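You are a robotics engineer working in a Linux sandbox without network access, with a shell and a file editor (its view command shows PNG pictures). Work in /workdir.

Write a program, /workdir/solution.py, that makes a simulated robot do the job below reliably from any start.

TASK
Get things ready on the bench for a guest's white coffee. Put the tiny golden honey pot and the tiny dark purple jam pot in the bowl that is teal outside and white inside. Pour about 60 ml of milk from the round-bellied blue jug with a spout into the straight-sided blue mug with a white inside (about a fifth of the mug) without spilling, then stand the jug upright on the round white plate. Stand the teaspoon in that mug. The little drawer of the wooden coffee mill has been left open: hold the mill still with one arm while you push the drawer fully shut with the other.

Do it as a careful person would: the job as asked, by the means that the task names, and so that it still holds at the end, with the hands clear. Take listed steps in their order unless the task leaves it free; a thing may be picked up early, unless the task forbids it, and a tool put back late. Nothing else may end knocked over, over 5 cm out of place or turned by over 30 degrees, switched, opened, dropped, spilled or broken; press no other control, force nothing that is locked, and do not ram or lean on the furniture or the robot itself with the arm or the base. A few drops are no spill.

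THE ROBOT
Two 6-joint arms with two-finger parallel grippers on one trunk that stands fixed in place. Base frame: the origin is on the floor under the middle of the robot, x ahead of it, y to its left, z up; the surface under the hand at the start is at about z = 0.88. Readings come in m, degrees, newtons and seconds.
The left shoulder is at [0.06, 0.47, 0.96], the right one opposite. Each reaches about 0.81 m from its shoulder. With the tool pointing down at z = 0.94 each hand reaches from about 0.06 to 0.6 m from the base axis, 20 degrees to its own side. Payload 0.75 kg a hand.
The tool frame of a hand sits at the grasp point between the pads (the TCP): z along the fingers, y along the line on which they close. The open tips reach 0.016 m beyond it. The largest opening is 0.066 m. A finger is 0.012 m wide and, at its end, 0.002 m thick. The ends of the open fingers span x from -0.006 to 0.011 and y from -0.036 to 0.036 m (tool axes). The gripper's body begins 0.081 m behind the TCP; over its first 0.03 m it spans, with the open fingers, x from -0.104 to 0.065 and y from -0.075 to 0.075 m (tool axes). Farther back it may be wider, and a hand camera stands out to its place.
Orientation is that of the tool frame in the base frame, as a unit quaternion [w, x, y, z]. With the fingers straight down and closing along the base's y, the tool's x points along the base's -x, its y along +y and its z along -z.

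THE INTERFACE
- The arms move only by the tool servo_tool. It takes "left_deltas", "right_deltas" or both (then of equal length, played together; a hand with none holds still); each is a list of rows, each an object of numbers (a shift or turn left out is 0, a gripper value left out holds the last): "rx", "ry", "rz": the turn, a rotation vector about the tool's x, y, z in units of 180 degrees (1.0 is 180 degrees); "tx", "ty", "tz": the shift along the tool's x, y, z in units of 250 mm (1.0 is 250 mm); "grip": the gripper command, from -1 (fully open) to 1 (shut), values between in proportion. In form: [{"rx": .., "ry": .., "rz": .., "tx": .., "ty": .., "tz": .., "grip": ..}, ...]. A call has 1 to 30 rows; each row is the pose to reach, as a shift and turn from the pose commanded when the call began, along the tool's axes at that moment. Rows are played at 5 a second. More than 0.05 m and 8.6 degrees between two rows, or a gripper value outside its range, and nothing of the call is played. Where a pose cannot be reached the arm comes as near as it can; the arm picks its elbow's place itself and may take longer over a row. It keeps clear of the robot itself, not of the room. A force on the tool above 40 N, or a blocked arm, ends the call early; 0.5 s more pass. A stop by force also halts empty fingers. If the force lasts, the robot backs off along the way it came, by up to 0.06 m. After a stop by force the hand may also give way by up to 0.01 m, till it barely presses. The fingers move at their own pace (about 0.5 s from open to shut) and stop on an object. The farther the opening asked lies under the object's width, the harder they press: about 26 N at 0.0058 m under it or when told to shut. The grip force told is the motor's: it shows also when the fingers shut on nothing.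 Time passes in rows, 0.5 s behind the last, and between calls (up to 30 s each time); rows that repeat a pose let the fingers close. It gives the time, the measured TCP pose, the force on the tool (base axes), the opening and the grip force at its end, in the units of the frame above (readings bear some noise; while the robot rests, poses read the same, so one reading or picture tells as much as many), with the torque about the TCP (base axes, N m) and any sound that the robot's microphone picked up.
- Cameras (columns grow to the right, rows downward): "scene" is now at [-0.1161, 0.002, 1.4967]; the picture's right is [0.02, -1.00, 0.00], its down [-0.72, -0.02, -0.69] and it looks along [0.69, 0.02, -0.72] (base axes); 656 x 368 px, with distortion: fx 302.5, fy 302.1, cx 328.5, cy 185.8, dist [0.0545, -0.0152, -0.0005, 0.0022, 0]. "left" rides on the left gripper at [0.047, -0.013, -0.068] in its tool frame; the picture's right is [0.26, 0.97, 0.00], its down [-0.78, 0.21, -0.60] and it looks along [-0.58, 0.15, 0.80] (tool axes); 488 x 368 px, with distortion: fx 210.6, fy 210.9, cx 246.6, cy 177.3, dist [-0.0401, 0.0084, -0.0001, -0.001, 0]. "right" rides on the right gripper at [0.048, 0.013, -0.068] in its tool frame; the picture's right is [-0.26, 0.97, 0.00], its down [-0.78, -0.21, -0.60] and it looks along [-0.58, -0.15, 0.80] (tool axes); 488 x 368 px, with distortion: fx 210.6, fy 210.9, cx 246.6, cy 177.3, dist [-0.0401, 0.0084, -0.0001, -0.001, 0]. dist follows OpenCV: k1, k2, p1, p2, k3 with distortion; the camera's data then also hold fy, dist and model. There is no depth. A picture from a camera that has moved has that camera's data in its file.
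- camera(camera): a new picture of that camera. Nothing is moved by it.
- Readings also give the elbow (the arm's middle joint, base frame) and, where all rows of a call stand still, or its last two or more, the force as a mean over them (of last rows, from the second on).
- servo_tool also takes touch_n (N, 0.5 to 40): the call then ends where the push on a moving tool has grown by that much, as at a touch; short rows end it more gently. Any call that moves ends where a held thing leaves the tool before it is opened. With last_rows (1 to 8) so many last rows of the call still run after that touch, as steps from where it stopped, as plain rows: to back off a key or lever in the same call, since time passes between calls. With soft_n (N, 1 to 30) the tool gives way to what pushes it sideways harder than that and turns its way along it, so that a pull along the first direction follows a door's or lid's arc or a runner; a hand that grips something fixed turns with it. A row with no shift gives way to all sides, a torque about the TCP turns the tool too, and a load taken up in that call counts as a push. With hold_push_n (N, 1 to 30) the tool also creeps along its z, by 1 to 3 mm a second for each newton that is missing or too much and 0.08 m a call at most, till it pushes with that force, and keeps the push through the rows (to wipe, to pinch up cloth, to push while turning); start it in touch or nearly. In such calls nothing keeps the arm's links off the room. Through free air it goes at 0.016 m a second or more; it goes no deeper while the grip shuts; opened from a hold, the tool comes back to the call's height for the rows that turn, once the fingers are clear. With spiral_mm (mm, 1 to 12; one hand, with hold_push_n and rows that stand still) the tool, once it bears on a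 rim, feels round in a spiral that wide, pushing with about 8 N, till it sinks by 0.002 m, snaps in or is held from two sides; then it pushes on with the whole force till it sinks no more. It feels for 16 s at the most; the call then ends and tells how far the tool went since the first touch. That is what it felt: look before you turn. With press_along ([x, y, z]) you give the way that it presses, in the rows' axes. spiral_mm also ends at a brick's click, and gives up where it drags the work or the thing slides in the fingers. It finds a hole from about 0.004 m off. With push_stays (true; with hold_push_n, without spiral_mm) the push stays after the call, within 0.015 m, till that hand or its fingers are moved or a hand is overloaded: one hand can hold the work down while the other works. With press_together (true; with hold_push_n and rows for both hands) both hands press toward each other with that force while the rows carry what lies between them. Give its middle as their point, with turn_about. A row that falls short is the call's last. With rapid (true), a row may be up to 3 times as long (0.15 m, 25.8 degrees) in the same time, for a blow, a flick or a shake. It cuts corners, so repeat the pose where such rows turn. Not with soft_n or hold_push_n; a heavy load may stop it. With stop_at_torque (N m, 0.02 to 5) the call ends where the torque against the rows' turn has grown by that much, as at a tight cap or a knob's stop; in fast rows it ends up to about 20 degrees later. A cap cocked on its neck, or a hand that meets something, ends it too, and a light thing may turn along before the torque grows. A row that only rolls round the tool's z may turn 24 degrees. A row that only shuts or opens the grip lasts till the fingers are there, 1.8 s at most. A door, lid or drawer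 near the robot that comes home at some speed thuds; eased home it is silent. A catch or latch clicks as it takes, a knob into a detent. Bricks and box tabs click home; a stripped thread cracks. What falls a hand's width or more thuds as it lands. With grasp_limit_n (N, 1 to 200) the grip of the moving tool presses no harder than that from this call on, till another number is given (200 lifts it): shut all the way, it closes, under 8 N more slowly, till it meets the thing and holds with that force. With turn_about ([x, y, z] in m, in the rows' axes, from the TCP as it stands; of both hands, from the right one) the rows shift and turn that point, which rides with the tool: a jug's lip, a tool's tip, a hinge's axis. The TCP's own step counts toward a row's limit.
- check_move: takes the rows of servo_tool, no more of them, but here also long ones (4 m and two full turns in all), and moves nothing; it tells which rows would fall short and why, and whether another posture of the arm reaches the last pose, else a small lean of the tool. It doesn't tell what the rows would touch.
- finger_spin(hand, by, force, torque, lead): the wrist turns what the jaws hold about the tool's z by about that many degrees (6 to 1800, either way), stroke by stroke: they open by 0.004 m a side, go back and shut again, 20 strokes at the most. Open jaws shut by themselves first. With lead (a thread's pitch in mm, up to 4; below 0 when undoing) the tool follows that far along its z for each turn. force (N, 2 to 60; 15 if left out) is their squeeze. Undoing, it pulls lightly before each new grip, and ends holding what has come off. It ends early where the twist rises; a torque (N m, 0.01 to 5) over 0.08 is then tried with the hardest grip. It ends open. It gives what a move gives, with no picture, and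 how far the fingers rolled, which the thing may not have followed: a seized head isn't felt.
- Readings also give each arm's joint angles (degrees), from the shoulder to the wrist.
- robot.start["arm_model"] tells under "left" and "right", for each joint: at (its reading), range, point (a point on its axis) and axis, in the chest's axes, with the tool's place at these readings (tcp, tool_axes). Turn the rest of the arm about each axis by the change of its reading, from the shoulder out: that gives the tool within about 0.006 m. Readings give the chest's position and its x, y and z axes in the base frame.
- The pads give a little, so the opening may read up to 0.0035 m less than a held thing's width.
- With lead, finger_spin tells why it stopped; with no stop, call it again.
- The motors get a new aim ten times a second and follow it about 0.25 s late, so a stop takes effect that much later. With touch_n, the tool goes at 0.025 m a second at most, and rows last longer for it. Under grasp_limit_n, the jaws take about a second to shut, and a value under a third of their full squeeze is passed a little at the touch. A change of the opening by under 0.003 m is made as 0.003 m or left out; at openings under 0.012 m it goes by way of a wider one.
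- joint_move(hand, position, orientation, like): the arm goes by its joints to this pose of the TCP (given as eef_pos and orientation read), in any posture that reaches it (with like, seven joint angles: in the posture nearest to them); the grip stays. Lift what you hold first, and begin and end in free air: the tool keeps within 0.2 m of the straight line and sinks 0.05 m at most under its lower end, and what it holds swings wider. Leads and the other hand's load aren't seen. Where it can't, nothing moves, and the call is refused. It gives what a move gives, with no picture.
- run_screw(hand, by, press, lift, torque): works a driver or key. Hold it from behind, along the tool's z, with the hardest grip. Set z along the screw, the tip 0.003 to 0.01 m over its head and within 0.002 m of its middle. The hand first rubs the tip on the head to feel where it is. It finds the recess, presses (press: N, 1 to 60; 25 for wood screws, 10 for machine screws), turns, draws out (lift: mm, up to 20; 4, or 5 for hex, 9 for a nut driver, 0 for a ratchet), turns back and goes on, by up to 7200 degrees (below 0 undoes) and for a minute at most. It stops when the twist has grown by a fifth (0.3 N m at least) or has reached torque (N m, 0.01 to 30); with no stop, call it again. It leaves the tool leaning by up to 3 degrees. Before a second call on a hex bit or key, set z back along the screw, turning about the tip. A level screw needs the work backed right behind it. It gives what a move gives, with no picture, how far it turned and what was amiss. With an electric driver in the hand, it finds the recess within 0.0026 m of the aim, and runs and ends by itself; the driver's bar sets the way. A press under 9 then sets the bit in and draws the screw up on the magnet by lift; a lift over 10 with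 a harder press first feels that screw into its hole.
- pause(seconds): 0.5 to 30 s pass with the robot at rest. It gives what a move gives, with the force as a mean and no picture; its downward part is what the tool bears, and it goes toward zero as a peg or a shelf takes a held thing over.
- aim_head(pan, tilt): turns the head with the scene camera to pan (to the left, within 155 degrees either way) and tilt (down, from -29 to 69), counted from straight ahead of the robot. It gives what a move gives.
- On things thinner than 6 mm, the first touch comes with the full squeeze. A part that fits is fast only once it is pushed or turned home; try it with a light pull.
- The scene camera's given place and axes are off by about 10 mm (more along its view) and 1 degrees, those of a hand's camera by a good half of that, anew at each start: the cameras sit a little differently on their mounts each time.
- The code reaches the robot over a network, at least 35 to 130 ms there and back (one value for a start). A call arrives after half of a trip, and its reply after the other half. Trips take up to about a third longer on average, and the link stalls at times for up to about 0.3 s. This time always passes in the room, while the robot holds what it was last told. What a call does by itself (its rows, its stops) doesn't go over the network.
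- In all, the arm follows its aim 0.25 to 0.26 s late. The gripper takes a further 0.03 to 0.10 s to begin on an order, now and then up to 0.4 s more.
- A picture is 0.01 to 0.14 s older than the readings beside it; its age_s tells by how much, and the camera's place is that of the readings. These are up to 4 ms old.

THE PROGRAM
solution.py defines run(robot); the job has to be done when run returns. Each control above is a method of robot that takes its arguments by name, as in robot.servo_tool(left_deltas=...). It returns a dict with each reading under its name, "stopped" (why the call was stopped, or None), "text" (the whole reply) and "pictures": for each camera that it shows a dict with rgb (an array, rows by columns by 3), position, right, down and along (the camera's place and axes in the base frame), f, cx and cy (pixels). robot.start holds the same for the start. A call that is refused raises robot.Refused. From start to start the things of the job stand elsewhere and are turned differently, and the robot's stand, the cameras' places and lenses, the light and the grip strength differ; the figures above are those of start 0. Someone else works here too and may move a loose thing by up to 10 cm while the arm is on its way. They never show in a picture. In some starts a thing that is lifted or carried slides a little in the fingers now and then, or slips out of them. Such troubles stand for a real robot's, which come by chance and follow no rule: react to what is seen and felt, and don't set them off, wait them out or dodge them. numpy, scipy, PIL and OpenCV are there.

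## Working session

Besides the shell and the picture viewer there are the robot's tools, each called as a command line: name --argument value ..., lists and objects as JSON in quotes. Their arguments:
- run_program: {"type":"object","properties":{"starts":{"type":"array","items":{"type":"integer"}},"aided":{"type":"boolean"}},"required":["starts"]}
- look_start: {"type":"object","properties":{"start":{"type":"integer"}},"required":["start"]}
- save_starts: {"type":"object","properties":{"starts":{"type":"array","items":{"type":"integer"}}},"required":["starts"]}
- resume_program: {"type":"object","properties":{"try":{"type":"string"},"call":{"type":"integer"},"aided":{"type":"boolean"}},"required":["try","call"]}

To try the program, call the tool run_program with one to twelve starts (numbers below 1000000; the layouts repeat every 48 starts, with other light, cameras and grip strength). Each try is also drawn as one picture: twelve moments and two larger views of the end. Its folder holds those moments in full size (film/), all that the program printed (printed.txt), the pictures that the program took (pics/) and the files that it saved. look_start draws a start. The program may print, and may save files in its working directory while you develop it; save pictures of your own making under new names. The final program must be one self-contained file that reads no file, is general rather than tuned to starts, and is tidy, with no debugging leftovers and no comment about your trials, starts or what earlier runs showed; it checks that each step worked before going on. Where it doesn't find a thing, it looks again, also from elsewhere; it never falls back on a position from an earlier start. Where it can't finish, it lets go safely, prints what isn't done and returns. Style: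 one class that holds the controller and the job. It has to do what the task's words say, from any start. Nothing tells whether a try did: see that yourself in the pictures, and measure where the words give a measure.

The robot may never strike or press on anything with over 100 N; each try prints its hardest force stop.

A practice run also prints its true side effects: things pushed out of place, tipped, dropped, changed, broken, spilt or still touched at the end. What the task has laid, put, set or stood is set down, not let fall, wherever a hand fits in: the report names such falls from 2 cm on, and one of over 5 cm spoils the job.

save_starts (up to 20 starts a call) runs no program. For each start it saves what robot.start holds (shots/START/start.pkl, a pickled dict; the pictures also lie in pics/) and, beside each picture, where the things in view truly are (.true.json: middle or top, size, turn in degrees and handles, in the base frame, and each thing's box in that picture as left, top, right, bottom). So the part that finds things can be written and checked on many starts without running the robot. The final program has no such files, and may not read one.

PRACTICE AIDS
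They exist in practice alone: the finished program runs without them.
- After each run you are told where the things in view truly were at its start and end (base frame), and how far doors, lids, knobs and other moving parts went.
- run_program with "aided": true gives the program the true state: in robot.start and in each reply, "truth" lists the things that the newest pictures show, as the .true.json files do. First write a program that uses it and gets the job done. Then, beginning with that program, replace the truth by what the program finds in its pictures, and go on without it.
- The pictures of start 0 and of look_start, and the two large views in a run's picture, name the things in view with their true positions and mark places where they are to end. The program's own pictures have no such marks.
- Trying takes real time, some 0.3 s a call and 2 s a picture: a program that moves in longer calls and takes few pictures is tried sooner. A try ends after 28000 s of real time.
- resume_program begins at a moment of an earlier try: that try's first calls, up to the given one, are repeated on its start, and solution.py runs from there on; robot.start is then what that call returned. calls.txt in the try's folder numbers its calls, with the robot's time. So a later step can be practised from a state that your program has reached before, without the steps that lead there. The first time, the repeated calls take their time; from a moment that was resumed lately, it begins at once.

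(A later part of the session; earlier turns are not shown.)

run_program --starts '[250,251,252,253,254,255,256,257,258,259,260,261]'

```text
start 250: the program ran to its end; ended at 309 s after 256 calls; force stops 0; side effects: none; picture: runs/052_start250/film.png
truly, at the start (base frame, m): small honey pot middle [0.369, 0.308, 0.9], turned -39.0 degrees; bowl top [0.461, 0.47, 0.887], turned -47.0 degrees; small jam pot middle [0.488, 0.256, 0.9], turned 77.0 degrees; milk jug middle [0.381, 0.058, 0.93], turned -65.0 degrees; blue mug middle [0.461, -0.08, 0.924], turned 180.0 degrees; plate top [0.46, -0.26, 0.885], turned 0.0 degrees; coffee mill middle [0.55, 0.116, 0.978], turned -20.0 degrees; coffee mill drawer middle [0.525, 0.05, 0.921], slid to 0.06 (shut 0.0, open 0.075); teaspoon middle [0.37, -0.1, 0.887], turned -90.0 degrees; coffee mill crank middle [0.606, 0.095, 1.101], turned to 0.0 degrees (shut 0.0, open 360.0); plate middle [0.46, -0.26, 0.891], turned 0.0 degrees
truly, at the end (base frame, m): small honey pot middle [0.447, 0.484, 0.908], turned -21.0 degrees; bowl top [0.461, 0.47, 0.887], turned -46.0 degrees; small jam pot middle [0.475, 0.455, 0.908], turned 89.0 degrees; milk jug middle [0.449, -0.249, 0.935], turned 136.0 degrees; blue mug middle [0.462, -0.08, 0.924], turned 179.0 degrees; plate top [0.46, -0.26, 0.885], turned 0.0 degrees; coffee mill middle [0.55, 0.119, 0.978], turned -19.0 degrees; coffee mill drawer middle [0.547, 0.109, 0.921], slid to 0.0 (shut 0.0, open 0.075); teaspoon middle [0.468, -0.061, 0.949], turned -60.0 degrees; mug top [0.481, -0.08, 0.886], turned 179.0 degrees; teal breakfast bowl middle [0.461, 0.47, 0.911], turned -46.0 degrees; plate middle [0.46, -0.26, 0.891], turned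 0.0 degrees; coffee mill crank middle [0.607, 0.1, 1.101], turned to -0.1 degrees (shut 0.0, open 360.0)
truly, parts that move: coffee mill drawer slides from 0 (shut) to 75 (open) mm: 60 at the start, -0 to 60 on the way, 0 at the end; coffee mill crank turns from 0 (shut) to 360 (open) degrees: 0 at the start, -0.2 to 0 on the way, -0.1 at the end
At 144 s: the jug has slid in the fingers.
At 150 s: there is no room to set the jug down.
At 150 s: there is no room to set the jug down.
Not done: pour the milk.

start 251: the program ran to its end; ended at 284 s after 236 calls; force stops 1, the hardest at 40 N; side effects: none; picture: runs/052_start251/film.png
truly, at the start (base frame, m): small honey pot middle [0.302, 0.176, 0.9], turned -22.0 degrees; bowl top [0.373, 0.396, 0.887], turned -68.0 degrees; small jam pot middle [0.379, 0.191, 0.9], turned 86.0 degrees; milk jug middle [0.29, 0.078, 0.93], turned 90.0 degrees; blue mug middle [0.391, -0.134, 0.924], turned -165.0 degrees; plate top [0.36, -0.31, 0.885], turned 0.0 degrees; coffee mill middle [0.524, 0.068, 0.978], turned -74.0 degrees; coffee mill drawer middle [0.456, 0.049, 0.921], slid to 0.06 (shut 0.0, open 0.075); teaspoon middle [0.27, -0.15, 0.887], turned -90.0 degrees; mug top [0.409, -0.129, 0.886], turned -165.0 degrees; coffee mill crank middle [0.54, 0.01, 1.101], turned to 0.0 degrees (shut 0.0, open 360.0); plate middle [0.36, -0.31, 0.891], turned 0.0 degrees; teal breakfast bowl middle [0.373, 0.396, 0.911], turned -68.0 degrees; orange half middle [0.531, 0.238, 0.912], turned 8.0 degrees; orange half middle [0.529, 0.321, 0.912], turned -67.0 degrees; lettuce leaf middle [0.529, -0.313, 0.893], turned -90.0 degrees
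truly, at the end (base frame, m): small honey pot middle [0.361, 0.411, 0.908], turned 53.0 degrees; bowl top [0.373, 0.396, 0.887], turned -68.0 degrees; small jam pot middle [0.389, 0.38, 0.91], turned 126.0 degrees; milk jug middle [0.347, -0.297, 0.935], turned 136.0 degrees; blue mug middle [0.391, -0.134, 0.924], turned -164.0 degrees; coffee mill middle [0.527, 0.075, 0.978], turned -69.0 degrees; coffee mill drawer middle [0.517, 0.071, 0.921], slid to 0.0 (shut 0.0, open 0.075); teaspoon middle [0.404, -0.153, 0.952], turned 74.0 degrees; mug top [0.409, -0.129, 0.886], turned -164.0 degrees; teal breakfast bowl middle [0.373, 0.396, 0.911], turned -68.0 degrees; plate middle [0.36, -0.31, 0.891], turned 0.0 degrees; orange half middle [0.529, 0.321, 0.912], turned -67.0 degrees; orange half middle [0.53, 0.403, 0.912], turned 58.0 degrees; lettuce leaf middle [0.529, -0.313, 0.893], turned -90.0 degrees; orange half middle [0.531, 0.238, 0.912], turned 8.0 degrees; lettuce leaf middle [0.528, -0.22, 0.894], turned -89.0 degrees
truly, parts that move: coffee mill drawer slides from 0 (shut) to 75 (open) mm: 60 at the start, -0 to 60 on the way, 0 at the end; coffee mill crank turns from 0 (shut) to 360 (open) degrees: 0 at the start, 0 to 0 on the way, -0 at the end
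The mug holds about 56 ml of milk.
All done.

start 252: the program ran to its end; ended at 290 s after 231 calls; force stops 0; side effects: none; picture: runs/052_start252/film.png
truly, at the start (base frame, m): small honey pot middle [0.371, 0.175, 0.9], turned 120.0 degrees; bowl top [0.423, 0.431, 0.887], turned -54.0 degrees; small jam pot middle [0.538, 0.228, 0.9], turned -101.0 degrees; milk jug middle [0.428, 0.03, 0.93], turned 0.0 degrees; blue mug middle [0.481, -0.079, 0.924], turned 13.0 degrees; plate top [0.432, -0.324, 0.885], turned -15.0 degrees; coffee mill middle [0.55, 0.11, 0.978], turned -90.0 degrees; coffee mill drawer middle [0.479, 0.11, 0.921], slid to 0.06 (shut 0.0, open 0.075); teaspoon middle [0.37, -0.1, 0.887], turned -90.0 degrees; mug top [0.463, -0.083, 0.886], turned 13.0 degrees; coffee mill crank middle [0.55, 0.05, 1.101], turned to 0.0 degrees (shut 0.0, open 360.0); plate middle [0.432, -0.324, 0.891], turned -15.0 degrees; teal breakfast bowl middle [0.423, 0.431, 0.911], turned -54.0 degrees
truly, at the end (base frame, m): small honey pot middle [0.405, 0.432, 0.908], turned 179.0 degrees; bowl top [0.425, 0.432, 0.887], turned -56.0 degrees; small jam pot middle [0.448, 0.43, 0.91], turned -70.0 degrees; milk jug middle [0.453, -0.339, 0.935], turned -44.0 degrees; blue mug middle [0.481, -0.079, 0.924], turned 13.0 degrees; plate top [0.432, -0.324, 0.885], turned -15.0 degrees; coffee mill middle [0.547, 0.109, 0.978], turned -93.0 degrees; coffee mill drawer middle [0.536, 0.109, 0.921], slid to 0.0 (shut 0.0, open 0.075); teaspoon middle [0.45, -0.106, 0.952], turned 58.0 degrees; mug top [0.463, -0.083, 0.886], turned 13.0 degrees; teal breakfast bowl middle [0.425, 0.432, 0.911], turned -56.0 degrees; plate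 middle [0.432, -0.324, 0.891], turned -15.0 degrees; coffee mill crank middle [0.544, 0.048, 1.101], turned to 0.5 degrees (shut 0.0, open 360.0); orange half middle [0.629, 0.371, 0.912], turned -67.0 degrees
truly, parts that move: coffee mill drawer slides from 0 (shut) to 75 (open) mm: 60 at the start, -0 to 60.1 on the way, 0 at the end; coffee mill crank turns from 0 (shut) to 360 (open) degrees: 0 at the start, 0 to 0.5 on the way, 0.5 at the end
The mug holds about 59 ml of milk.
All done.

start 253: the program ran to its end; ended at 240 s after 211 calls; force stops 0; side effects: none; picture: runs/052_start253/film.png
truly, at the start (base frame, m): small honey pot middle [0.295, 0.121, 0.9], turned 99.0 degrees; bowl top [0.332, 0.336, 0.887], turned 47.0 degrees; small jam pot middle [0.397, 0.126, 0.9], turned -152.0 degrees; milk jug middle [0.261, -0.048, 0.93], turned -94.0 degrees; blue mug middle [0.385, -0.238, 0.924], turned -178.0 degrees; plate top [0.36, -0.41, 0.885], turned 0.0 degrees; coffee mill middle [0.516, -0.028, 0.978], turned -159.0 degrees; coffee mill drawer middle [0.491, 0.038, 0.921], slid to 0.06 (shut 0.0, open 0.075); teaspoon middle [0.27, -0.25, 0.887], turned -90.0 degrees; coffee mill crank middle [0.46, -0.05, 1.101], turned to 0.0 degrees (shut 0.0, open 360.0); teal breakfast bowl middle [0.332, 0.336, 0.911], turned 47.0 degrees; egg middle [0.529, 0.452, 0.91], turned 161.0 degrees; egg middle [0.544, 0.494, 0.91], turned 95.0 degrees; egg middle [0.545, 0.535, 0.91], turned 57.0 degrees; plate middle [0.36, -0.41, 0.891], turned 0.0 degrees; lettuce leaf middle [0.527, -0.228, 0.894], turned -92.0 degrees
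truly, at the end (base frame, m): small honey pot middle [0.333, 0.355, 0.908], turned 130.0 degrees; bowl top [0.332, 0.336, 0.887], turned 48.0 degrees; small jam pot middle [0.331, 0.314, 0.91], turned 175.0 degrees; milk jug middle [0.375, -0.414, 0.935], turned -15.0 degrees; blue mug middle [0.385, -0.238, 0.924], turned -178.0 degrees; plate top [0.36, -0.41, 0.885], turned 0.0 degrees; coffee mill middle [0.514, -0.03, 0.978], turned -156.0 degrees; coffee mill drawer middle [0.51, -0.02, 0.921], slid to 0.0 (shut 0.0, open 0.075); teaspoon middle [0.38, -0.243, 0.953], turned 19.0 degrees; mug top [0.404, -0.237, 0.886], turned -178.0 degrees; teal breakfast bowl middle [0.332, 0.336, 0.911], turned 48.0 degrees; plate middle [0.36, -0.41, 0.891], turned 0.0 degrees; coffee mill crank middle [0.459, -0.055, 1.101], turned to 0.0 degrees (shut 0.0, open 360.0); orange half middle [0.53, 0.303, 0.912], turned 58.0 degrees; egg middle [0.529, 0.452, 0.91], turned 161.0 degrees; lettuce leaf middle [0.528, -0.32, 0.894], turned -89.0 degrees
truly, parts that move: coffee mill drawer slides from 0 (shut) to 75 (open) mm: 60 at the start, -0 to 60 on the way, 0 at the end; coffee mill crank turns from 0 (shut) to 360 (open) degrees: 0 at the start, 0 to 0 on the way, 0 at the end
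The mug holds about 54 ml of milk.
All done.

start 254: the program ran to its end; ended at 279 s after 249 calls; force stops 0; side effects: none; picture: runs/052_start254/film.png
truly, at the start (base frame, m): small honey pot middle [0.265, 0.087, 0.9], turned -155.0 degrees; bowl top [0.364, 0.392, 0.887], turned -2.0 degrees; small jam pot middle [0.335, 0.034, 0.9], turned 10.0 degrees; milk jug middle [0.359, -0.072, 0.93], turned 30.0 degrees; blue mug middle [0.366, -0.207, 0.924], turned -172.0 degrees; plate top [0.346, -0.485, 0.885], turned -93.0 degrees; coffee mill middle [0.573, -0.049, 0.979], turned -21.0 degrees; coffee mill drawer middle [0.548, -0.115, 0.923], slid to 0.0596 (shut 0.0, open 0.075); teaspoon middle [0.3, -0.315, 0.887], turned 164.0 degrees; mug top [0.384, -0.205, 0.886], turned -172.0 degrees; teal breakfast bowl middle [0.364, 0.392, 0.911], turned -2.0 degrees; egg middle [0.529, 0.452, 0.91], turned 161.0 degrees; egg middle [0.544, 0.494, 0.91], turned 95.0 degrees; coffee mill crank middle [0.63, -0.068, 1.102], turned to -0.4 degrees (shut 0.0, open 360.0); lettuce leaf middle [0.527, -0.228, 0.894], turned -92.0 degrees; egg middle [0.545, 0.535, 0.91], turned 57.0 degrees
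truly, at the end (base frame, m): small honey pot middle [0.378, 0.405, 0.908], turned -143.0 degrees; bowl top [0.364, 0.392, 0.887], turned -2.0 degrees; small jam pot middle [0.348, 0.378, 0.91], turned 85.0 degrees; milk jug middle [0.367, -0.484, 0.935], turned 1.0 degrees; blue mug middle [0.366, -0.207, 0.924], turned -172.0 degrees; plate top [0.346, -0.485, 0.885], turned -93.0 degrees; coffee mill middle [0.574, -0.048, 0.978], turned -25.0 degrees; coffee mill drawer middle [0.57, -0.058, 0.921], slid to 0.0 (shut 0.0, open 0.075); teaspoon middle [0.381, -0.231, 0.951], turned 85.0 degrees; mug top [0.384, -0.205, 0.886], turned -172.0 degrees; teal breakfast bowl middle [0.364, 0.392, 0.911], turned -2.0 degrees; plate middle [0.346, -0.485, 0.891], turned -93.0 degrees; orange half middle [0.53, 0.303, 0.912], turned 58.0 degrees; lettuce leaf middle [0.528, -0.32, 0.894], turned -89.0 degrees; lettuce leaf middle [0.529, -0.413, 0.893], turned -90.0 degrees; egg middle [0.529, 0.452, 0.91], turned 161.0 degrees
truly, parts that move: coffee mill drawer slides from 0 (shut) to 75 (open) mm: 59.6 at the start, -0 to 59.6 on the way, 0 at the end; coffee mill crank turns from 0 (shut) to 360 (open) degrees: -0.4 at the start, -0.4 to 0.4 on the way, 0.4 at the end
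The mug holds about 57 ml of milk.
All done.

start 255: the program ran to its end; ended at 285 s after 242 calls; force stops 0; side effects: none; picture: runs/052_start255/film.png
truly, at the start (base frame, m): small honey pot middle [0.318, 0.179, 0.9], turned 61.0 degrees; bowl top [0.336, 0.354, 0.887], turned 3.0 degrees; small jam pot middle [0.424, 0.235, 0.9], turned 126.0 degrees; milk jug middle [0.352, -0.067, 0.93], turned 3.0 degrees; blue mug middle [0.411, -0.18, 0.924], turned 180.0 degrees; plate top [0.41, -0.36, 0.885], turned 0.0 degrees; coffee mill middle [0.533, -0.021, 0.978], turned -93.0 degrees; coffee mill drawer middle [0.462, -0.017, 0.921], slid to 0.06 (shut 0.0, open 0.075); teaspoon middle [0.32, -0.2, 0.887], turned -90.0 degrees; mug top [0.43, -0.18, 0.886], turned 180.0 degrees; coffee mill crank middle [0.53, -0.081, 1.101], turned to 0.0 degrees (shut 0.0, open 360.0); teal breakfast bowl middle [0.336, 0.354, 0.911], turned 3.0 degrees; plate middle [0.41, -0.36, 0.891], turned 0.0 degrees; orange half middle [0.581, 0.188, 0.912], turned 8.0 degrees; lettuce leaf middle [0.577, -0.178, 0.894], turned -92.0 degrees; lettuce leaf middle [0.578, -0.27, 0.894], turned -89.0 degrees
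truly, at the end (base frame, m): small honey pot middle [0.336, 0.335, 0.908], turned 92.0 degrees; bowl top [0.336, 0.354, 0.887], turned 3.0 degrees; small jam pot middle [0.337, 0.375, 0.91], turned 158.0 degrees; milk jug middle [0.432, -0.362, 0.935], turned -14.0 degrees; blue mug middle [0.411, -0.18, 0.924], turned 180.0 degrees; plate top [0.41, -0.36, 0.885], turned 0.0 degrees; coffee mill middle [0.536, -0.023, 0.978], turned -91.0 degrees; coffee mill drawer middle [0.525, -0.023, 0.921], slid to 0.0 (shut 0.0, open 0.075); teaspoon middle [0.429, -0.205, 0.953], turned 94.0 degrees; mug top [0.43, -0.18, 0.886], turned 180.0 degrees; teal breakfast bowl middle [0.336, 0.354, 0.911], turned 3.0 degrees; plate middle [0.41, -0.36, 0.891], turned 0.0 degrees; coffee mill crank middle [0.536, -0.083, 1.101], turned to 0.0 degrees (shut 0.0, open 360.0); orange half middle [0.58, 0.353, 0.912], turned 58.0 degrees; lettuce leaf middle [0.579, -0.363, 0.893], turned -90.0 degrees; orange half middle [0.579, 0.271, 0.912], turned -67.0 degrees
truly, parts that move: coffee mill drawer slides from 0 (shut) to 75 (open) mm: 60 at the start, -0 to 60 on the way, 0 at the end; coffee mill crank turns from 0 (shut) to 360 (open) degrees: 0 at the start, 0 to 0 on the way, 0 at the end
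The mug holds about 61 ml of milk.
All done.

start 256: the program ran to its end; ended at 258 s after 214 calls; force stops 0; side effects: none; picture: runs/052_start256/film.png
truly, at the start (base frame, m): small honey pot middle [0.327, 0.236, 0.9], turned -85.0 degrees; bowl top [0.312, 0.43, 0.887], turned -43.0 degrees; small jam pot middle [0.391, 0.206, 0.9], turned -60.0 degrees; milk jug middle [0.292, 0.029, 0.93], turned 166.0 degrees; blue mug middle [0.39, -0.155, 0.924], turned -6.0 degrees; plate top [0.344, -0.362, 0.885], turned -83.0 degrees; coffee mill middle [0.501, 0.078, 0.978], turned -96.0 degrees; coffee mill drawer middle [0.431, 0.085, 0.921], slid to 0.06 (shut 0.0, open 0.075); teaspoon middle [0.27, -0.15, 0.887], turned -90.0 degrees; mug top [0.371, -0.153, 0.886], turned -6.0 degrees; coffee mill crank middle [0.495, 0.018, 1.101], turned to 0.0 degrees (shut 0.0, open 360.0); orange half middle [0.531, 0.238, 0.912], turned 8.0 degrees; teal breakfast bowl middle [0.312, 0.43, 0.911], turned -43.0 degrees; orange half middle [0.529, 0.321, 0.912], turned -67.0 degrees; lettuce leaf middle [0.527, -0.128, 0.894], turned -92.0 degrees; plate middle [0.344, -0.362, 0.891], turned -83.0 degrees
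truly, at the end (base frame, m): small honey pot middle [0.292, 0.43, 0.908], turned -24.0 degrees; bowl top [0.312, 0.43, 0.887], turned -43.0 degrees; small jam pot middle [0.333, 0.431, 0.909], turned 30.0 degrees; milk jug middle [0.333, -0.352, 0.935], turned 136.0 degrees; blue mug middle [0.39, -0.155, 0.924], turned -6.0 degrees; plate top [0.344, -0.362, 0.885], turned -83.0 degrees; coffee mill middle [0.501, 0.078, 0.978], turned -96.0 degrees; coffee mill drawer middle [0.49, 0.079, 0.921], slid to 0.0 (shut 0.0, open 0.075); teaspoon middle [0.345, -0.15, 0.952], turned -20.0 degrees; mug top [0.371, -0.153, 0.886], turned -6.0 degrees; teal breakfast bowl middle [0.312, 0.43, 0.911], turned -43.0 degrees; plate middle [0.344, -0.362, 0.891], turned -83.0 degrees; orange half middle [0.529, 0.321, 0.912], turned -67.0 degrees; orange half middle [0.53, 0.403, 0.912], turned 58.0 degrees; lettuce leaf middle [0.529, -0.313, 0.893], turned -90.0 degrees; orange half middle [0.531, 0.238, 0.912], turned 8.0 degrees
truly, parts that move: coffee mill drawer slides from 0 (shut) to 75 (open) mm: 60 at the start, -0 to 60.1 on the way, 0 at the end; coffee mill crank turns from 0 (shut) to 360 (open) degrees: 0 at the start, 0 to 0.3 on the way, 0.3 at the end
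The mug holds about 63 ml of milk.
All done.

start 257: the program ran to its end; ended at 266 s after 215 calls; force stops 0; side effects: none; picture: runs/052_start257/film.png
truly, at the start (base frame, m): small honey pot middle [0.243, 0.29, 0.9], turned 65.0 degrees; bowl top [0.298, 0.416, 0.887], turned -167.0 degrees; small jam pot middle [0.426, 0.229, 0.9], turned -6.0 degrees; milk jug middle [0.354, 0.067, 0.93], turned -147.0 degrees; blue mug middle [0.382, -0.095, 0.924], turned -97.0 degrees; plate top [0.344, -0.373, 0.885], turned 7.0 degrees; coffee mill middle [0.567, 0.058, 0.978], turned -37.0 degrees; coffee mill drawer middle [0.525, 0.001, 0.921], slid to 0.06 (shut 0.0, open 0.075); teaspoon middle [0.27, -0.15, 0.887], turned -90.0 degrees; mug top [0.384, -0.077, 0.886], turned -97.0 degrees; plate middle [0.344, -0.373, 0.891], turned 7.0 degrees; orange half middle [0.531, 0.238, 0.912], turned 8.0 degrees; teal breakfast bowl middle [0.298, 0.416, 0.911], turned -167.0 degrees; coffee mill crank middle [0.615, 0.022, 1.101], turned to 0.0 degrees (shut 0.0, open 360.0); orange half middle [0.529, 0.321, 0.912], turned -67.0 degrees; lettuce leaf middle [0.529, -0.313, 0.893], turned -90.0 degrees
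truly, at the end (base frame, m): small honey pot middle [0.299, 0.435, 0.908], turned 97.0 degrees; bowl top [0.298, 0.416, 0.887], turned -167.0 degrees; small jam pot middle [0.298, 0.394, 0.91], turned -4.0 degrees; milk jug middle [0.339, -0.355, 0.935], turned 107.0 degrees; blue mug middle [0.382, -0.095, 0.924], turned -97.0 degrees; plate top [0.344, -0.373, 0.885], turned 7.0 degrees; coffee mill middle [0.569, 0.058, 0.978], turned -43.0 degrees; coffee mill drawer middle [0.561, 0.05, 0.921], slid to -0.0 (shut 0.0, open 0.075); teaspoon middle [0.395, -0.1, 0.951], turned 111.0 degrees; mug top [0.384, -0.077, 0.886], turned -97.0 degrees; teal breakfast bowl middle [0.298, 0.416, 0.911], turned -167.0 degrees; plate middle [0.344, -0.373, 0.891], turned 7.0 degrees; orange half middle [0.529, 0.321, 0.912], turned -67.0 degrees; orange half middle [0.53, 0.403, 0.912], turned 58.0 degrees; lettuce leaf middle [0.529, -0.313, 0.893], turned -90.0 degrees; orange half middle [0.531, 0.238, 0.912], turned 8.0 degrees
truly, parts that move: coffee mill drawer slides from 0 (shut) to 75 (open) mm: 60 at the start, -0 to 60.2 on the way, -0 at the end; coffee mill crank turns from 0 (shut) to 360 (open) degrees: 0 at the start, -0.1 to 0 on the way, -0 at the end
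At 31 s: the jam is not where it was.
The mug holds about 57 ml of milk.
All done.

start 258: the program ran to its end; ended at 324 s after 241 calls; force stops 0; side effects: none; picture: runs/052_start258/film.png
truly, at the start (base frame, m): small honey pot middle [0.474, 0.229, 0.9], turned 9.0 degrees; bowl top [0.474, 0.438, 0.887], turned -56.0 degrees; small jam pot middle [0.549, 0.229, 0.9], turned -43.0 degrees; milk jug middle [0.447, 0.028, 0.93], turned 178.0 degrees; blue mug middle [0.511, -0.08, 0.924], turned 180.0 degrees; plate top [0.489, -0.301, 0.885], turned 4.0 degrees; coffee mill middle [0.6, 0.11, 0.978], turned -90.0 degrees; coffee mill drawer middle [0.529, 0.11, 0.921], slid to 0.06 (shut 0.0, open 0.075); teaspoon middle [0.42, -0.1, 0.887], turned -90.0 degrees; coffee mill crank middle [0.6, 0.05, 1.101], turned to 0.0 degrees (shut 0.0, open 360.0); plate middle [0.489, -0.301, 0.891], turned 4.0 degrees; teal breakfast bowl middle [0.474, 0.438, 0.911], turned -56.0 degrees
truly, at the end (base frame, m): small honey pot middle [0.488, 0.45, 0.908], turned 24.0 degrees; bowl top [0.473, 0.437, 0.887], turned -57.0 degrees; small jam pot middle [0.459, 0.422, 0.909], turned -60.0 degrees; milk jug middle [0.493, -0.315, 0.935], turned -76.0 degrees; blue mug middle [0.511, -0.08, 0.924], turned -180.0 degrees; plate top [0.489, -0.301, 0.885], turned 4.0 degrees; coffee mill middle [0.601, 0.112, 0.978], turned -90.0 degrees; coffee mill drawer middle [0.59, 0.112, 0.921], slid to 0.0001 (shut 0.0, open 0.075); teaspoon middle [0.506, -0.086, 0.952], turned -2.0 degrees; mug top [0.53, -0.08, 0.886], turned -180.0 degrees; teal breakfast bowl middle [0.473, 0.437, 0.911], turned -57.0 degrees; plate middle [0.489,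 -0.301, 0.891], turned 4.0 degrees; coffee mill crank middle [0.599, 0.052, 1.101], turned to 2.0 degrees (shut 0.0, open 360.0)
truly, parts that move: coffee mill drawer slides from 0 (shut) to 75 (open) mm: 60 at the start, -0 to 60.1 on the way, 0.1 at the end; coffee mill crank turns from 0 (shut) to 360 (open) degrees: 0 at the start, 0 to 2 on the way, 2 at the end
The mug holds about 57 ml of milk.
All done.

start 259: the program ran to its end; ended at 259 s after 203 calls; force stops 0; side effects: none; picture: runs/052_start259/film.png
truly, at the start (base frame, m): small honey pot middle [0.296, 0.29, 0.9], turned -49.0 degrees; bowl top [0.335, 0.453, 0.887], turned 148.0 degrees; small jam pot middle [0.337, 0.099, 0.9], turned -54.0 degrees; milk jug middle [0.333, -0.006, 0.93], turned -174.0 degrees; blue mug middle [0.361, -0.13, 0.924], turned 180.0 degrees; plate top [0.328, -0.388, 0.885], turned 80.0 degrees; coffee mill middle [0.516, 0.048, 0.978], turned -114.0 degrees; coffee mill drawer middle [0.452, 0.077, 0.921], slid to 0.06 (shut 0.0, open 0.075); teaspoon middle [0.27, -0.15, 0.887], turned -90.0 degrees; mug top [0.38, -0.13, 0.886], turned 180.0 degrees; coffee mill crank middle [0.491, -0.007, 1.101], turned to 0.0 degrees (shut 0.0, open 360.0); plate middle [0.328, -0.388, 0.891], turned 80.0 degrees; lettuce leaf middle [0.529, -0.313, 0.893], turned -90.0 degrees; orange half middle [0.531, 0.238, 0.912], turned 8.0 degrees; orange half middle [0.529, 0.321, 0.912], turned -67.0 degrees; lettuce leaf middle [0.528, -0.22, 0.894], turned -89.0 degrees
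truly, at the end (base frame, m): small honey pot middle [0.314, 0.456, 0.908], turned 9.0 degrees; bowl top [0.335, 0.453, 0.887], turned 148.0 degrees; small jam pot middle [0.354, 0.453, 0.908], turned -28.0 degrees; milk jug middle [0.328, -0.37, 0.935], turned 91.0 degrees; blue mug middle [0.361, -0.13, 0.924], turned -180.0 degrees; plate top [0.328, -0.388, 0.885], turned 80.0 degrees; coffee mill middle [0.515, 0.049, 0.978], turned -114.0 degrees; coffee mill drawer middle [0.505, 0.053, 0.921], slid to 0.0 (shut 0.0, open 0.075); teaspoon middle [0.365, -0.151, 0.953], turned 62.0 degrees; mug top [0.38, -0.13, 0.886], turned -180.0 degrees; teal breakfast bowl middle [0.335, 0.453, 0.911], turned 148.0 degrees; plate middle [0.328, -0.388, 0.891], turned 80.0 degrees; orange half middle [0.529, 0.321, 0.912], turned -67.0 degrees; orange half middle [0.53, 0.403, 0.912], turned 58.0 degrees; lettuce leaf middle [0.529, -0.313, 0.893], turned -90.0 degrees; orange half middle [0.531, 0.238, 0.912], turned 8.0 degrees
truly, parts that move: coffee mill drawer slides from 0 (shut) to 75 (open) mm: 60 at the start, -0 to 60.2 on the way, 0 at the end; coffee mill crank turns from 0 (shut) to 360 (open) degrees: 0 at the start, -3.1 to 0.5 on the way, -3.1 at the end
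The mug holds about 57 ml of milk.
All done.

start 260: the program ran to its end; ended at 317 s after 260 calls; force stops 0; side effects: none; picture: runs/052_start260/film.png
truly, at the start (base frame, m): small honey pot middle [0.357, 0.138, 0.9], turned -118.0 degrees; bowl top [0.415, 0.431, 0.887], turned -65.0 degrees; small jam pot middle [0.489, 0.256, 0.9], turned 170.0 degrees; milk jug middle [0.378, 0.03, 0.93], turned 0.0 degrees; blue mug middle [0.411, -0.08, 0.924], turned 180.0 degrees; plate top [0.41, -0.26, 0.885], turned 0.0 degrees; coffee mill middle [0.5, 0.11, 0.978], turned -90.0 degrees; coffee mill drawer middle [0.429, 0.11, 0.921], slid to 0.06 (shut 0.0, open 0.075); teaspoon middle [0.32, -0.1, 0.887], turned -90.0 degrees; coffee mill crank middle [0.5, 0.05, 1.101], turned to 0.0 degrees (shut 0.0, open 360.0); plate middle [0.41, -0.26, 0.891], turned 0.0 degrees; lettuce leaf middle [0.577, -0.078, 0.894], turned -92.0 degrees; lettuce leaf middle [0.578, -0.17, 0.894], turned -89.0 degrees; teal breakfast bowl middle [0.415, 0.431, 0.911], turned -65.0 degrees; orange half middle [0.581, 0.288, 0.912], turned 8.0 degrees; lettuce leaf middle [0.579, -0.263, 0.893], turned -90.0 degrees
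truly, at the end (base frame, m): small honey pot middle [0.43, 0.444, 0.908], turned -44.0 degrees; bowl top [0.415, 0.431, 0.887], turned -65.0 degrees; small jam pot middle [0.399, 0.418, 0.909], turned -180.0 degrees; milk jug middle [0.421, -0.274, 0.935], turned -44.0 degrees; blue mug middle [0.411, -0.08, 0.924], turned -180.0 degrees; plate top [0.41, -0.26, 0.885], turned 0.0 degrees; coffee mill middle [0.503, 0.117, 0.978], turned -85.0 degrees; coffee mill drawer middle [0.492, 0.116, 0.921], slid to 0.0 (shut 0.0, open 0.075); teaspoon middle [0.427, -0.107, 0.952], turned 74.0 degrees; mug top [0.43, -0.08, 0.886], turned -180.0 degrees; teal breakfast bowl middle [0.415, 0.431, 0.911], turned -65.0 degrees; plate middle [0.41, -0.26, 0.891], turned 0.0 degrees; coffee mill crank middle [0.507, 0.057, 1.101], turned to 1.2 degrees (shut 0.0, open 360.0); orange half middle [0.579, 0.371, 0.912], turned -67.0 degrees; orange half middle [0.581, 0.288, 0.912], turned 8.0 degrees; orange half middle [0.58, 0.453, 0.912], turned 58.0 degrees
truly, parts that move: coffee mill drawer slides from 0 (shut) to 75 (open) mm: 60 at the start, -0 to 60.5 on the way, 0 at the end; coffee mill crank turns from 0 (shut) to 360 (open) degrees: 0 at the start, 0 to 1.2 on the way, 1.2 at the end
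The mug holds about 59 ml of milk.
All done.

start 261: the program ran to its end; ended at 286 s after 224 calls; force stops 0; side effects: none; picture: runs/052_start261/film.png
truly, at the start (base frame, m): small honey pot middle [0.301, 0.229, 0.9], turned -73.0 degrees; bowl top [0.332, 0.458, 0.887], turned -21.0 degrees; small jam pot middle [0.426, 0.237, 0.9], turned -127.0 degrees; milk jug middle [0.347, 0.005, 0.93], turned 99.0 degrees; blue mug middle [0.372, -0.139, 0.924], turned -171.0 degrees; plate top [0.319, -0.378, 0.885], turned 106.0 degrees; coffee mill middle [0.517, 0.071, 0.978], turned -73.0 degrees; coffee mill drawer middle [0.449, 0.05, 0.921], slid to 0.06 (shut 0.0, open 0.075); teaspoon middle [0.27, -0.15, 0.887], turned -90.0 degrees; mug top [0.39, -0.136, 0.886], turned -171.0 degrees; plate middle [0.319, -0.378, 0.891], turned 106.0 degrees; coffee mill crank middle [0.535, 0.013, 1.101], turned to 0.0 degrees (shut 0.0, open 360.0); lettuce leaf middle [0.529, -0.313, 0.893], turned -90.0 degrees; orange half middle [0.531, 0.238, 0.912], turned 8.0 degrees; orange half middle [0.529, 0.321, 0.912], turned -67.0 degrees; lettuce leaf middle [0.528, -0.22, 0.894], turned -89.0 degrees
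truly, at the end (base frame, m): small honey pot middle [0.312, 0.457, 0.908], turned -14.0 degrees; bowl top [0.332, 0.458, 0.887], turned -21.0 degrees; small jam pot middle [0.353, 0.46, 0.909], turned -130.0 degrees; milk jug middle [0.334, -0.373, 0.935], turned 15.0 degrees; blue mug middle [0.372, -0.139, 0.924], turned -171.0 degrees; plate top [0.319, -0.378, 0.885], turned 106.0 degrees; coffee mill middle [0.518, 0.074, 0.978], turned -71.0 degrees; coffee mill drawer middle [0.508, 0.071, 0.921], slid to -0.0 (shut 0.0, open 0.075); teaspoon middle [0.403, -0.158, 0.951], turned 132.0 degrees; mug top [0.39, -0.136, 0.886], turned -171.0 degrees; plate middle [0.319, -0.378, 0.891], turned 106.0 degrees; teal breakfast bowl middle [0.332, 0.458, 0.911], turned -21.0 degrees; orange half middle [0.529, 0.321, 0.912], turned -67.0 degrees; orange half middle [0.53, 0.403, 0.912], turned 58.0 degrees; lettuce leaf middle [0.529, -0.313, 0.893], turned -90.0 degrees; orange half middle [0.531, 0.238, 0.912], turned 8.0 degrees
truly, parts that move: coffee mill drawer slides from 0 (shut) to 75 (open) mm: 60 at the start, -0 to 60.2 on the way, -0 at the end; coffee mill crank turns from 0 (shut) to 360 (open) degrees: 0 at the start, -0.1 to 0 on the way, -0.1 at the end
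The mug holds about 56 ml of milk.
All done.
```

```bash
cd /workdir; awk '/STEP pour/,/STEP stand the teaspoon/' runs/052_start250/log.txt | grep -v "^  \[.*right\( jug:[0-9.]* \)\?\( *GONE jug\)\? *$" | grep -v settle | cut -c1-190 | tail -95; grep -n "STOP\|stopped\|force" runs/052_start251/log.txt | cut -c1-260
```

```text
  [41] t=117.2 cpu=11 right bowl:0.46 jug:0.86 mill:0.98 
      #104 servo l n=21 t=122.3 p=[0.4758, 0.0117, 1.0942] w=0.066 g=0.0 F=[-22.2, 16.4, -7.9] q=[35, 36, 46, 46, 71, 102] 
  [42] t=122.3 cpu=11 left drawer:0.59 jug:0.89 mill:0.70 mug:0.46 plate:0.96 
      #106 servo r n=2 t=123.5 p=[0.3861, -0.0464, 1.0344] w=0.0062 g=21.0 F=[20.8, 23.7, 5.1] q=[49, 27, 57, 9, 82, -113] 
      #107 servo r n=1 t=124.4 p=[0.3798, -0.0449, 1.0375] w=0.0062 g=21.3 F=[20.6, 23.4, 5.8] q=[50, 26, 59, 9, 82, -113] 
      #108 servo r n=8 t=126.6 p=[0.3946, -0.0552, 1.0521] w=0.0062 g=21.4 F=[-6.4, -3.5, -2.4] q=[41, 28, 56, 28, 85, -119] 
      #109 pause r n=0 t=129.7 p=[0.3951, -0.0557, 1.0515] w=0.0062 g=20.9 F=[-2.6, -2.0, -1.0] q=[41, 28, 56, 28, 85, -119] 
  [43] t=129.7 cpu=11 right bowl:0.63 jug:0.98 mill:0.63 
      #111 servo r n=6 t=131.7 p=[0.3811, -0.0455, 1.037] w=0.0062 g=21.3 F=[15.5, 16.6, 0.1] q=[50, 26, 59, 9, 81, -112] 
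      #112 pause r n=0 t=133.3 p=[0.3808, -0.0455, 1.0372] w=0.0062 g=21.1 F=[15.0, 17.1, 1.6] q=[50, 26, 59, 8, 81, -112] 
  [44] t=133.3 cpu=12 left drawer:0.58 jug:0.88 mill:0.63 mug:0.53 plate:1.00 
  MILK [44] level 6.0 ml 0 strength 0.033 lowest 6.0 clear 1.00 tilt 35.7
 t=133.3 portion 53.5 53.3 0
  [45] t=133.3 cpu=12 right bowl:0.61 jug:1.00 mill:0.62 
      #115 servo r n=11 t=136.6 p=[0.3978, -0.0602, 1.0466] w=0.0062 g=21.0 F=[-9.1, -5.9, -5.8] q=[38, 29, 59, 36, 86, -122] 
      #116 pause r n=0 t=139.7 p=[0.398, -0.0603, 1.0463] w=0.0062 g=21.5 F=[-8.5, -4.5, -4.5] q=[38, 29, 59, 36, 86, -122] 
  [46] t=139.7 cpu=12 right bowl:0.51 jug:0.76 
      #118 servo r n=8 t=142.5 p=[0.3826, -0.0432, 1.0376] w=0.0062 g=20.7 F=[12.3, 12.1, -2.6] q=[50, 25, 60, 8, 79, -112] 
      #119 pause r n=0 t=144.1 p=[0.3823, -0.0431, 1.0381] w=0.0062 g=20.7 F=[6.5, 7.0, -6.6] q=[50, 25, 60, 8, 79, -112] 
  [47] t=144.1 cpu=12 left drawer:0.69 jug:0.86 mill:0.56 mug:0.50 plate:0.95 
  MILK [47] level 15.5 ml 33 strength 0.060 lowest 6.0 clear 1.00 tilt 36.1
 t=144.1 portion 60.8 62.0 33
  [48] t=144.1 cpu=12 right bowl:0.60 jug:0.98 mill:0.89 spoon:0.81 
 t=144.1 slid 0.0025 10 {'bowl': np.float64(0.6019417475728155), 'jug': np.float64(0.9758454106280193), 'mill': np.float64(0.8913043478260869), 'spoon': np.float64(0.8148148148148148)}
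 t=144.1 TROUBLE the jug has slid in the fingers
      #122 servo l n=21 t=149.5 p=[0.2635, 0.3608, 1.1642] w=0.066 g=0.0 F=[8.0, -5.0, 7.9] q=[19, -28, 98, 11, 100, -42] 
 t=149.5 TROUBLE there is no room to set the jug down
 t=149.5 TROUBLE there is no room to set the jug down
 t=149.5 TROUBLE there is no room to set the jug down
 t=149.5 TROUBLE there is no room to set the jug down
 t=149.5 TROUBLE there is no room to set the jug down
      #123 servo r n=7 t=151.8 p=[0.3661, -0.0077, 1.0189] w=0.0062 g=21.2 F=[-10.5, -17.1, -6.9] q=[57, 28, 60, -2, 74, -118] 
      #124 servo r n=7 t=153.8 p=[0.3536, 0.0268, 1.0046] w=0.0062 g=20.9 F=[3.2, 4.6, 4.7] q=[63, 30, 60, -12, 68, -123] 
      #125 servo r n=7 t=155.8 p=[0.3381, 0.061, 0.9807] w=0.0062 g=21.2 F=[-0.2, -4.8, 0.9] q=[69, 34, 60, -23, 62, -128] 
      #127 servo r n=1 t=157.0 p=[0.3388, 0.0614, 0.9804] w=0.0062 g=20.9 F=[-9.9, -27.6, -9.8] q=[69, 34, 60, -23, 63, -128] 
      #128 servo r n=1 t=157.8 p=[0.3396, 0.0629, 0.9838] w=0.0062 g=20.6 F=[-7.7, -21.8, -7.5] q=[69, 35, 59, -23, 64, -128] 
      #129 servo r n=2 t=158.8 p=[0.3394, 0.0624, 0.9624] w=0.0062 g=21.1 F=[2.5, 5.2, 5.3] q=[69, 35, 63, -24, 59, -126] 
      #130 servo r n=1 t=159.6 p=[0.3383, 0.0624, 0.9565] w=0.0062 g=20.8 F=[2.0, 6.4, 3.0] q=[69, 35, 64, -24, 58, -126] 
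      #132 servo r n=1 t=160.7 p=[0.3388, 0.0624, 0.9539] w=0.0062 g=21.1 F=[-4.5, -10.0, -1.7] q=[69, 35, 64, -24, 58, -126] 
      #133 servo r n=1 t=161.7 p=[0.341, 0.0617, 0.9553] w=0.0062 g=20.9 F=[-1.5, -3.8, -12.9] q=[69, 35, 64, -24, 58, -125] 
      #134 servo r n=1 t=162.5 p=[0.3382, 0.0629, 0.9553] w=0.0062 g=20.9 F=[4.8, 16.4, -7.1] q=[69, 35, 64, -23, 58, -126] 
      #135 servo r n=3 t=163.7 p=[0.3407, 0.0639, 0.9451] w=0.0062 g=21.4 F=[-1.6, -2.4, 3.0] q=[69, 35, 65, -25, 56, -124] 
 t=163.7 set down jug [393.8  76.6 882. ] [-0.   -0.01  1.  ]
      #136 servo r n=1 t=165.5 p=[0.3405, 0.064, 0.9451] w=0.0304 g=0.0 F=[-0.9, -3.7, -1.8] q=[69, 36, 65, -25, 56, -124] 
      #137 servo r n=7 t=167.6 p=[0.3119, 0.0453, 1.0183] w=0.0304 g=0.1 F=[9.2, 23.0, 3.0] q=[71, 26, 67, -24, 62, -124] 
 t=167.6 STEP stand the jug on the plate
      #138 servo r n=21 t=172.4 p=[0.2639, -0.3606, 1.1757] w=0.0304 g=0.1 F=[0.5, 2.1, -9.8] q=[19, -30, 97, 11, 98, -41] 
      #139 servo r n=1 t=174.3 p=[0.2644, -0.3612, 1.1763] w=0.066 g=0.0 F=[-1.2, 2.2, -0.4] q=[18, -30, 97, 11, 98, -42] 
  [51] t=174.3 cpu=13 scene bowl:0.71 drawer:0.61 jug:0.95 mill:0.86 mug:0.86 plate:0.86 spoon:0.87 
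  [52] t=174.3 cpu=13 scene  
  [53] t=174.3 cpu=13 left bowl:0.53 drawer:0.69 jug:0.85 mill:0.77 mug:0.54 plate:0.94 GONE spoon
  [54] t=174.3 cpu=13 right bowl:0.56 jug:0.98 mill:0.82 mug:0.89 plate:0.96 spoon:0.71 
  [55] t=174.3 cpu=13 scene  
  [56] t=174.3 cpu=14 left bowl:0.52 drawer:0.69 jug:0.81 mill:0.77 mug:0.56 plate:0.94 GONE spoon
  [57] t=174.3 cpu=14 right bowl:0.56 jug:0.94 mill:0.82 mug:0.90 plate:0.96 spoon:0.71 
  [58] t=174.3 cpu=14 scene drawer:0.72 mill:0.86 
  [59] t=174.3 cpu=14 left drawer:0.67 mill:0.77 
  [60] t=174.3 cpu=14 right mill:0.82 
  places plate=[ 463. -263.]/-0 bowl=[468. 468.]/-0 mug=[485. -84.]/179 jug=[395.  78.]/-161 mill=[555. 113.]/-21 drawer=[535.  59.]/-21 honey=[455. 482.]/15 jam=[488. 450.]/15 spoon=[ 373. 
 t=174.3 prospects [0.0034 0.0059 0.0045]
 t=174.3 handle grasps [-0.0151  0.0027  0.0085]
      #143 servo r n=21 t=181.1 p=[0.3174, 0.049, 1.0063] w=0.0299 g=0.0 F=[-8.3, -25.1, -8.1] q=[71, 34, 54, -23, 75, -126] 
  [61] t=181.1 cpu=15 right jug:0.98 spoon:0.96 
      #145 servo r n=1 t=182.1 p=[0.3128, 0.0519, 1.0032] w=0.0299 g=0.0 F=[-6.8, -26.9, -8.7] q=[71, 35, 54, -22, 75, -127] 
      #146 servo r n=3 t=183.4 p=[0.333, 0.0566, 0.9731] w=0.0299 g=0.1 F=[1.1, 4.6, 6.9] q=[70, 37, 55, -22, 70, -127] 
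      #147 servo r n=1 t=184.2 p=[0.331, 0.0571, 0.9678] w=0.0299 g=0.0 F=[4.4, 9.6, 6.8] q=[70, 37, 56, -22, 70, -127] 
      #148 servo r n=1 t=185.0 p=[0.3286, 0.0576, 0.9679] w=0.0299 g=0.1 F=[-5.0, -20.6, -4.2] q=[70, 38, 56, -23, 70, -127] 
      #149 servo r n=1 t=185.8 p=[0.3278, 0.0583, 0.9723] w=0.0299 g=0.0 F=[1.3, 4.5, -6.9] q=[70, 37, 55, -22, 70, -127] 
  [62] t=185.8 cpu=15 right jug:0.96 spoon:0.95 
      #151 servo r n=3 t=187.2 p=[0.3396, 0.0623, 0.9469] w=0.0299 g=0.1 F=[-10.2, -24.6, -2.5] q=[69, 40, 55, -22, 68, -127] 
      #152 servo r n=1 t=188.1 p=[0.3425, 0.0622, 0.9432] w=0.0299 g=0.1 F=[-4.5, -7.5, 2.3] q=[69, 41, 55, -22, 68, -127] 
      #154 servo r n=1 t=189.3 p=[0.3423, 0.0624, 0.9425] w=0.0057 g=21.1 F=[-7.8, -19.0, 0.6] q=[69, 41, 55, -22, 68, -127] 
 t=189.3 gripped jug 0.0057 21.1
      #155 servo r n=3 t=190.5 p=[0.3411, 0.0614, 0.9698] w=0.0057 g=21.1 F=[-3.8, -9.3, -12.9] q=[69, 41, 50, -21, 73, -129] 
  [64] t=190.5 cpu=15 right jug:0.99 spoon:0.75 
      #157 servo r n=6 t=192.7 p=[0.3391, 0.0182, 1.0134] w=0.0057 g=21.0 F=[5.6, 14.8, -5.8] q=[68, 34, 52, -24, 82, -118] 
      #158 servo r n=6 t=194.7 p=[0.3353, -0.0189, 1.0667] w=0.0057 g=21.2 F=[1.9, 3.6, -10.6] q=[68, 30, 50, -26, 92, -110] 
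      #159 servo r n=3 t=195.9 p=[0.3703, -0.0608, 1.0799] w=0.0057 g=20.9 F=[13.8, 28.7, 6.2] q=[63, 27, 52, -27, 94, -107] 
      #160 servo r n=3 t=197.1 p=[0.407, -0.1038, 1.0821] w=0.0057 g=21.1 F=[16.2, 25.2, 5.6] q=[57, 26, 54, -27, 94, -104] 
      #161 servo r n=3 t=198.5 p=[0.4399, -0.1421, 1.0766] w=0.0057 g=21.5 F=[19.7, 25.5, 7.3] q=[51, 26, 54, -28, 95, -101] 
      #162 servo r n=3 t=199.8 p=[0.4321, -0.1846, 1.0397] w=0.0057 g=21.2 F=[15.6, 19.6, 2.1] q=[49, 19, 72, -28, 87, -92] 
      #163 servo r n=3 t=200.9 p=[0.4262, -0.2249, 1.0009] w=0.0057 g=21.1 F=[14.7, 16.9, -0.1] q=[46, 15, 86, -29, 80, -84] 
  [65] t=200.9 cpu=16 right jug:0.54 plate:0.84 
      #165 servo r n=3 t=202.4 p=[0.4261, -0.2249, 0.9589] w=0.0057 g=20.7 F=[3.2, 2.6, 4.1] q=[46, 17, 91, -30, 74, -81] 
  [66] t=202.4 cpu=16 right jug:0.72 plate:0.82 
      #167 servo r n=1 t=203.5 p=[0.4253, -0.2236, 0.9606] w=0.0057 g=21.2 F=[14.8, 15.3, -3.5] q=[46, 17, 91, -30, 74, -81] 
      #168 servo r n=1 t=204.3 p=[0.4227, -0.2262, 0.9612] w=0.0057 g=21.1 F=[0.1, 0.9, -12.7] q=[46, 17, 91, -29, 75, -81] 
      #169 servo r n=1 t=205.1 p=[0.4261, -0.2242, 0.9629] w=0.0057 g=21.3 F=[-11.5, -11.2, -4.4] q=[46, 17, 91, -29, 74, -81] 
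      #170 servo r n=3 t=206.3 p=[0.4271, -0.2249, 0.949] w=0.0057 g=20.9 F=[0.9, 6.3, 9.3] q=[46, 18, 92, -30, 72, -80] 
 t=206.3 set down jug [ 1.9 -0.3  5.2] [-0.01  0.    1.  ]
      #171 servo r n=1 t=208.2 p=[0.4271, -0.2249, 0.949] w=0.0299 g=0.1 F=[0.5, 1.6, 1.7] q=[46, 18, 92, -30, 72, -80] 
      #172 servo r n=7 t=210.2 p=[0.4068, -0.2045, 1.0147] w=0.0299 g=0.0 F=[1.4, -1.2, -8.7] q=[50, 15, 84, -29, 84, -81] 
  [67] t=210.2 cpu=16 right jug:0.92 plate:0.90 
 t=210.2 jug on plate [ 3. -2.  5.] 1
 t=210.2 STEP stand the teaspoon in the mug
253:      #167 servo l n=1 t=204.6 p=[0.3702, -0.147, 1.1001] w=0.007 g=33.5 F=[-8.2, 30.0, -8.8] q=[71, 41, 40, -39, 49, -144] stopped in row 1 (left hand): the force on the tool passed its limit at 40 N (the readings are from after the stop); the commanded p
```

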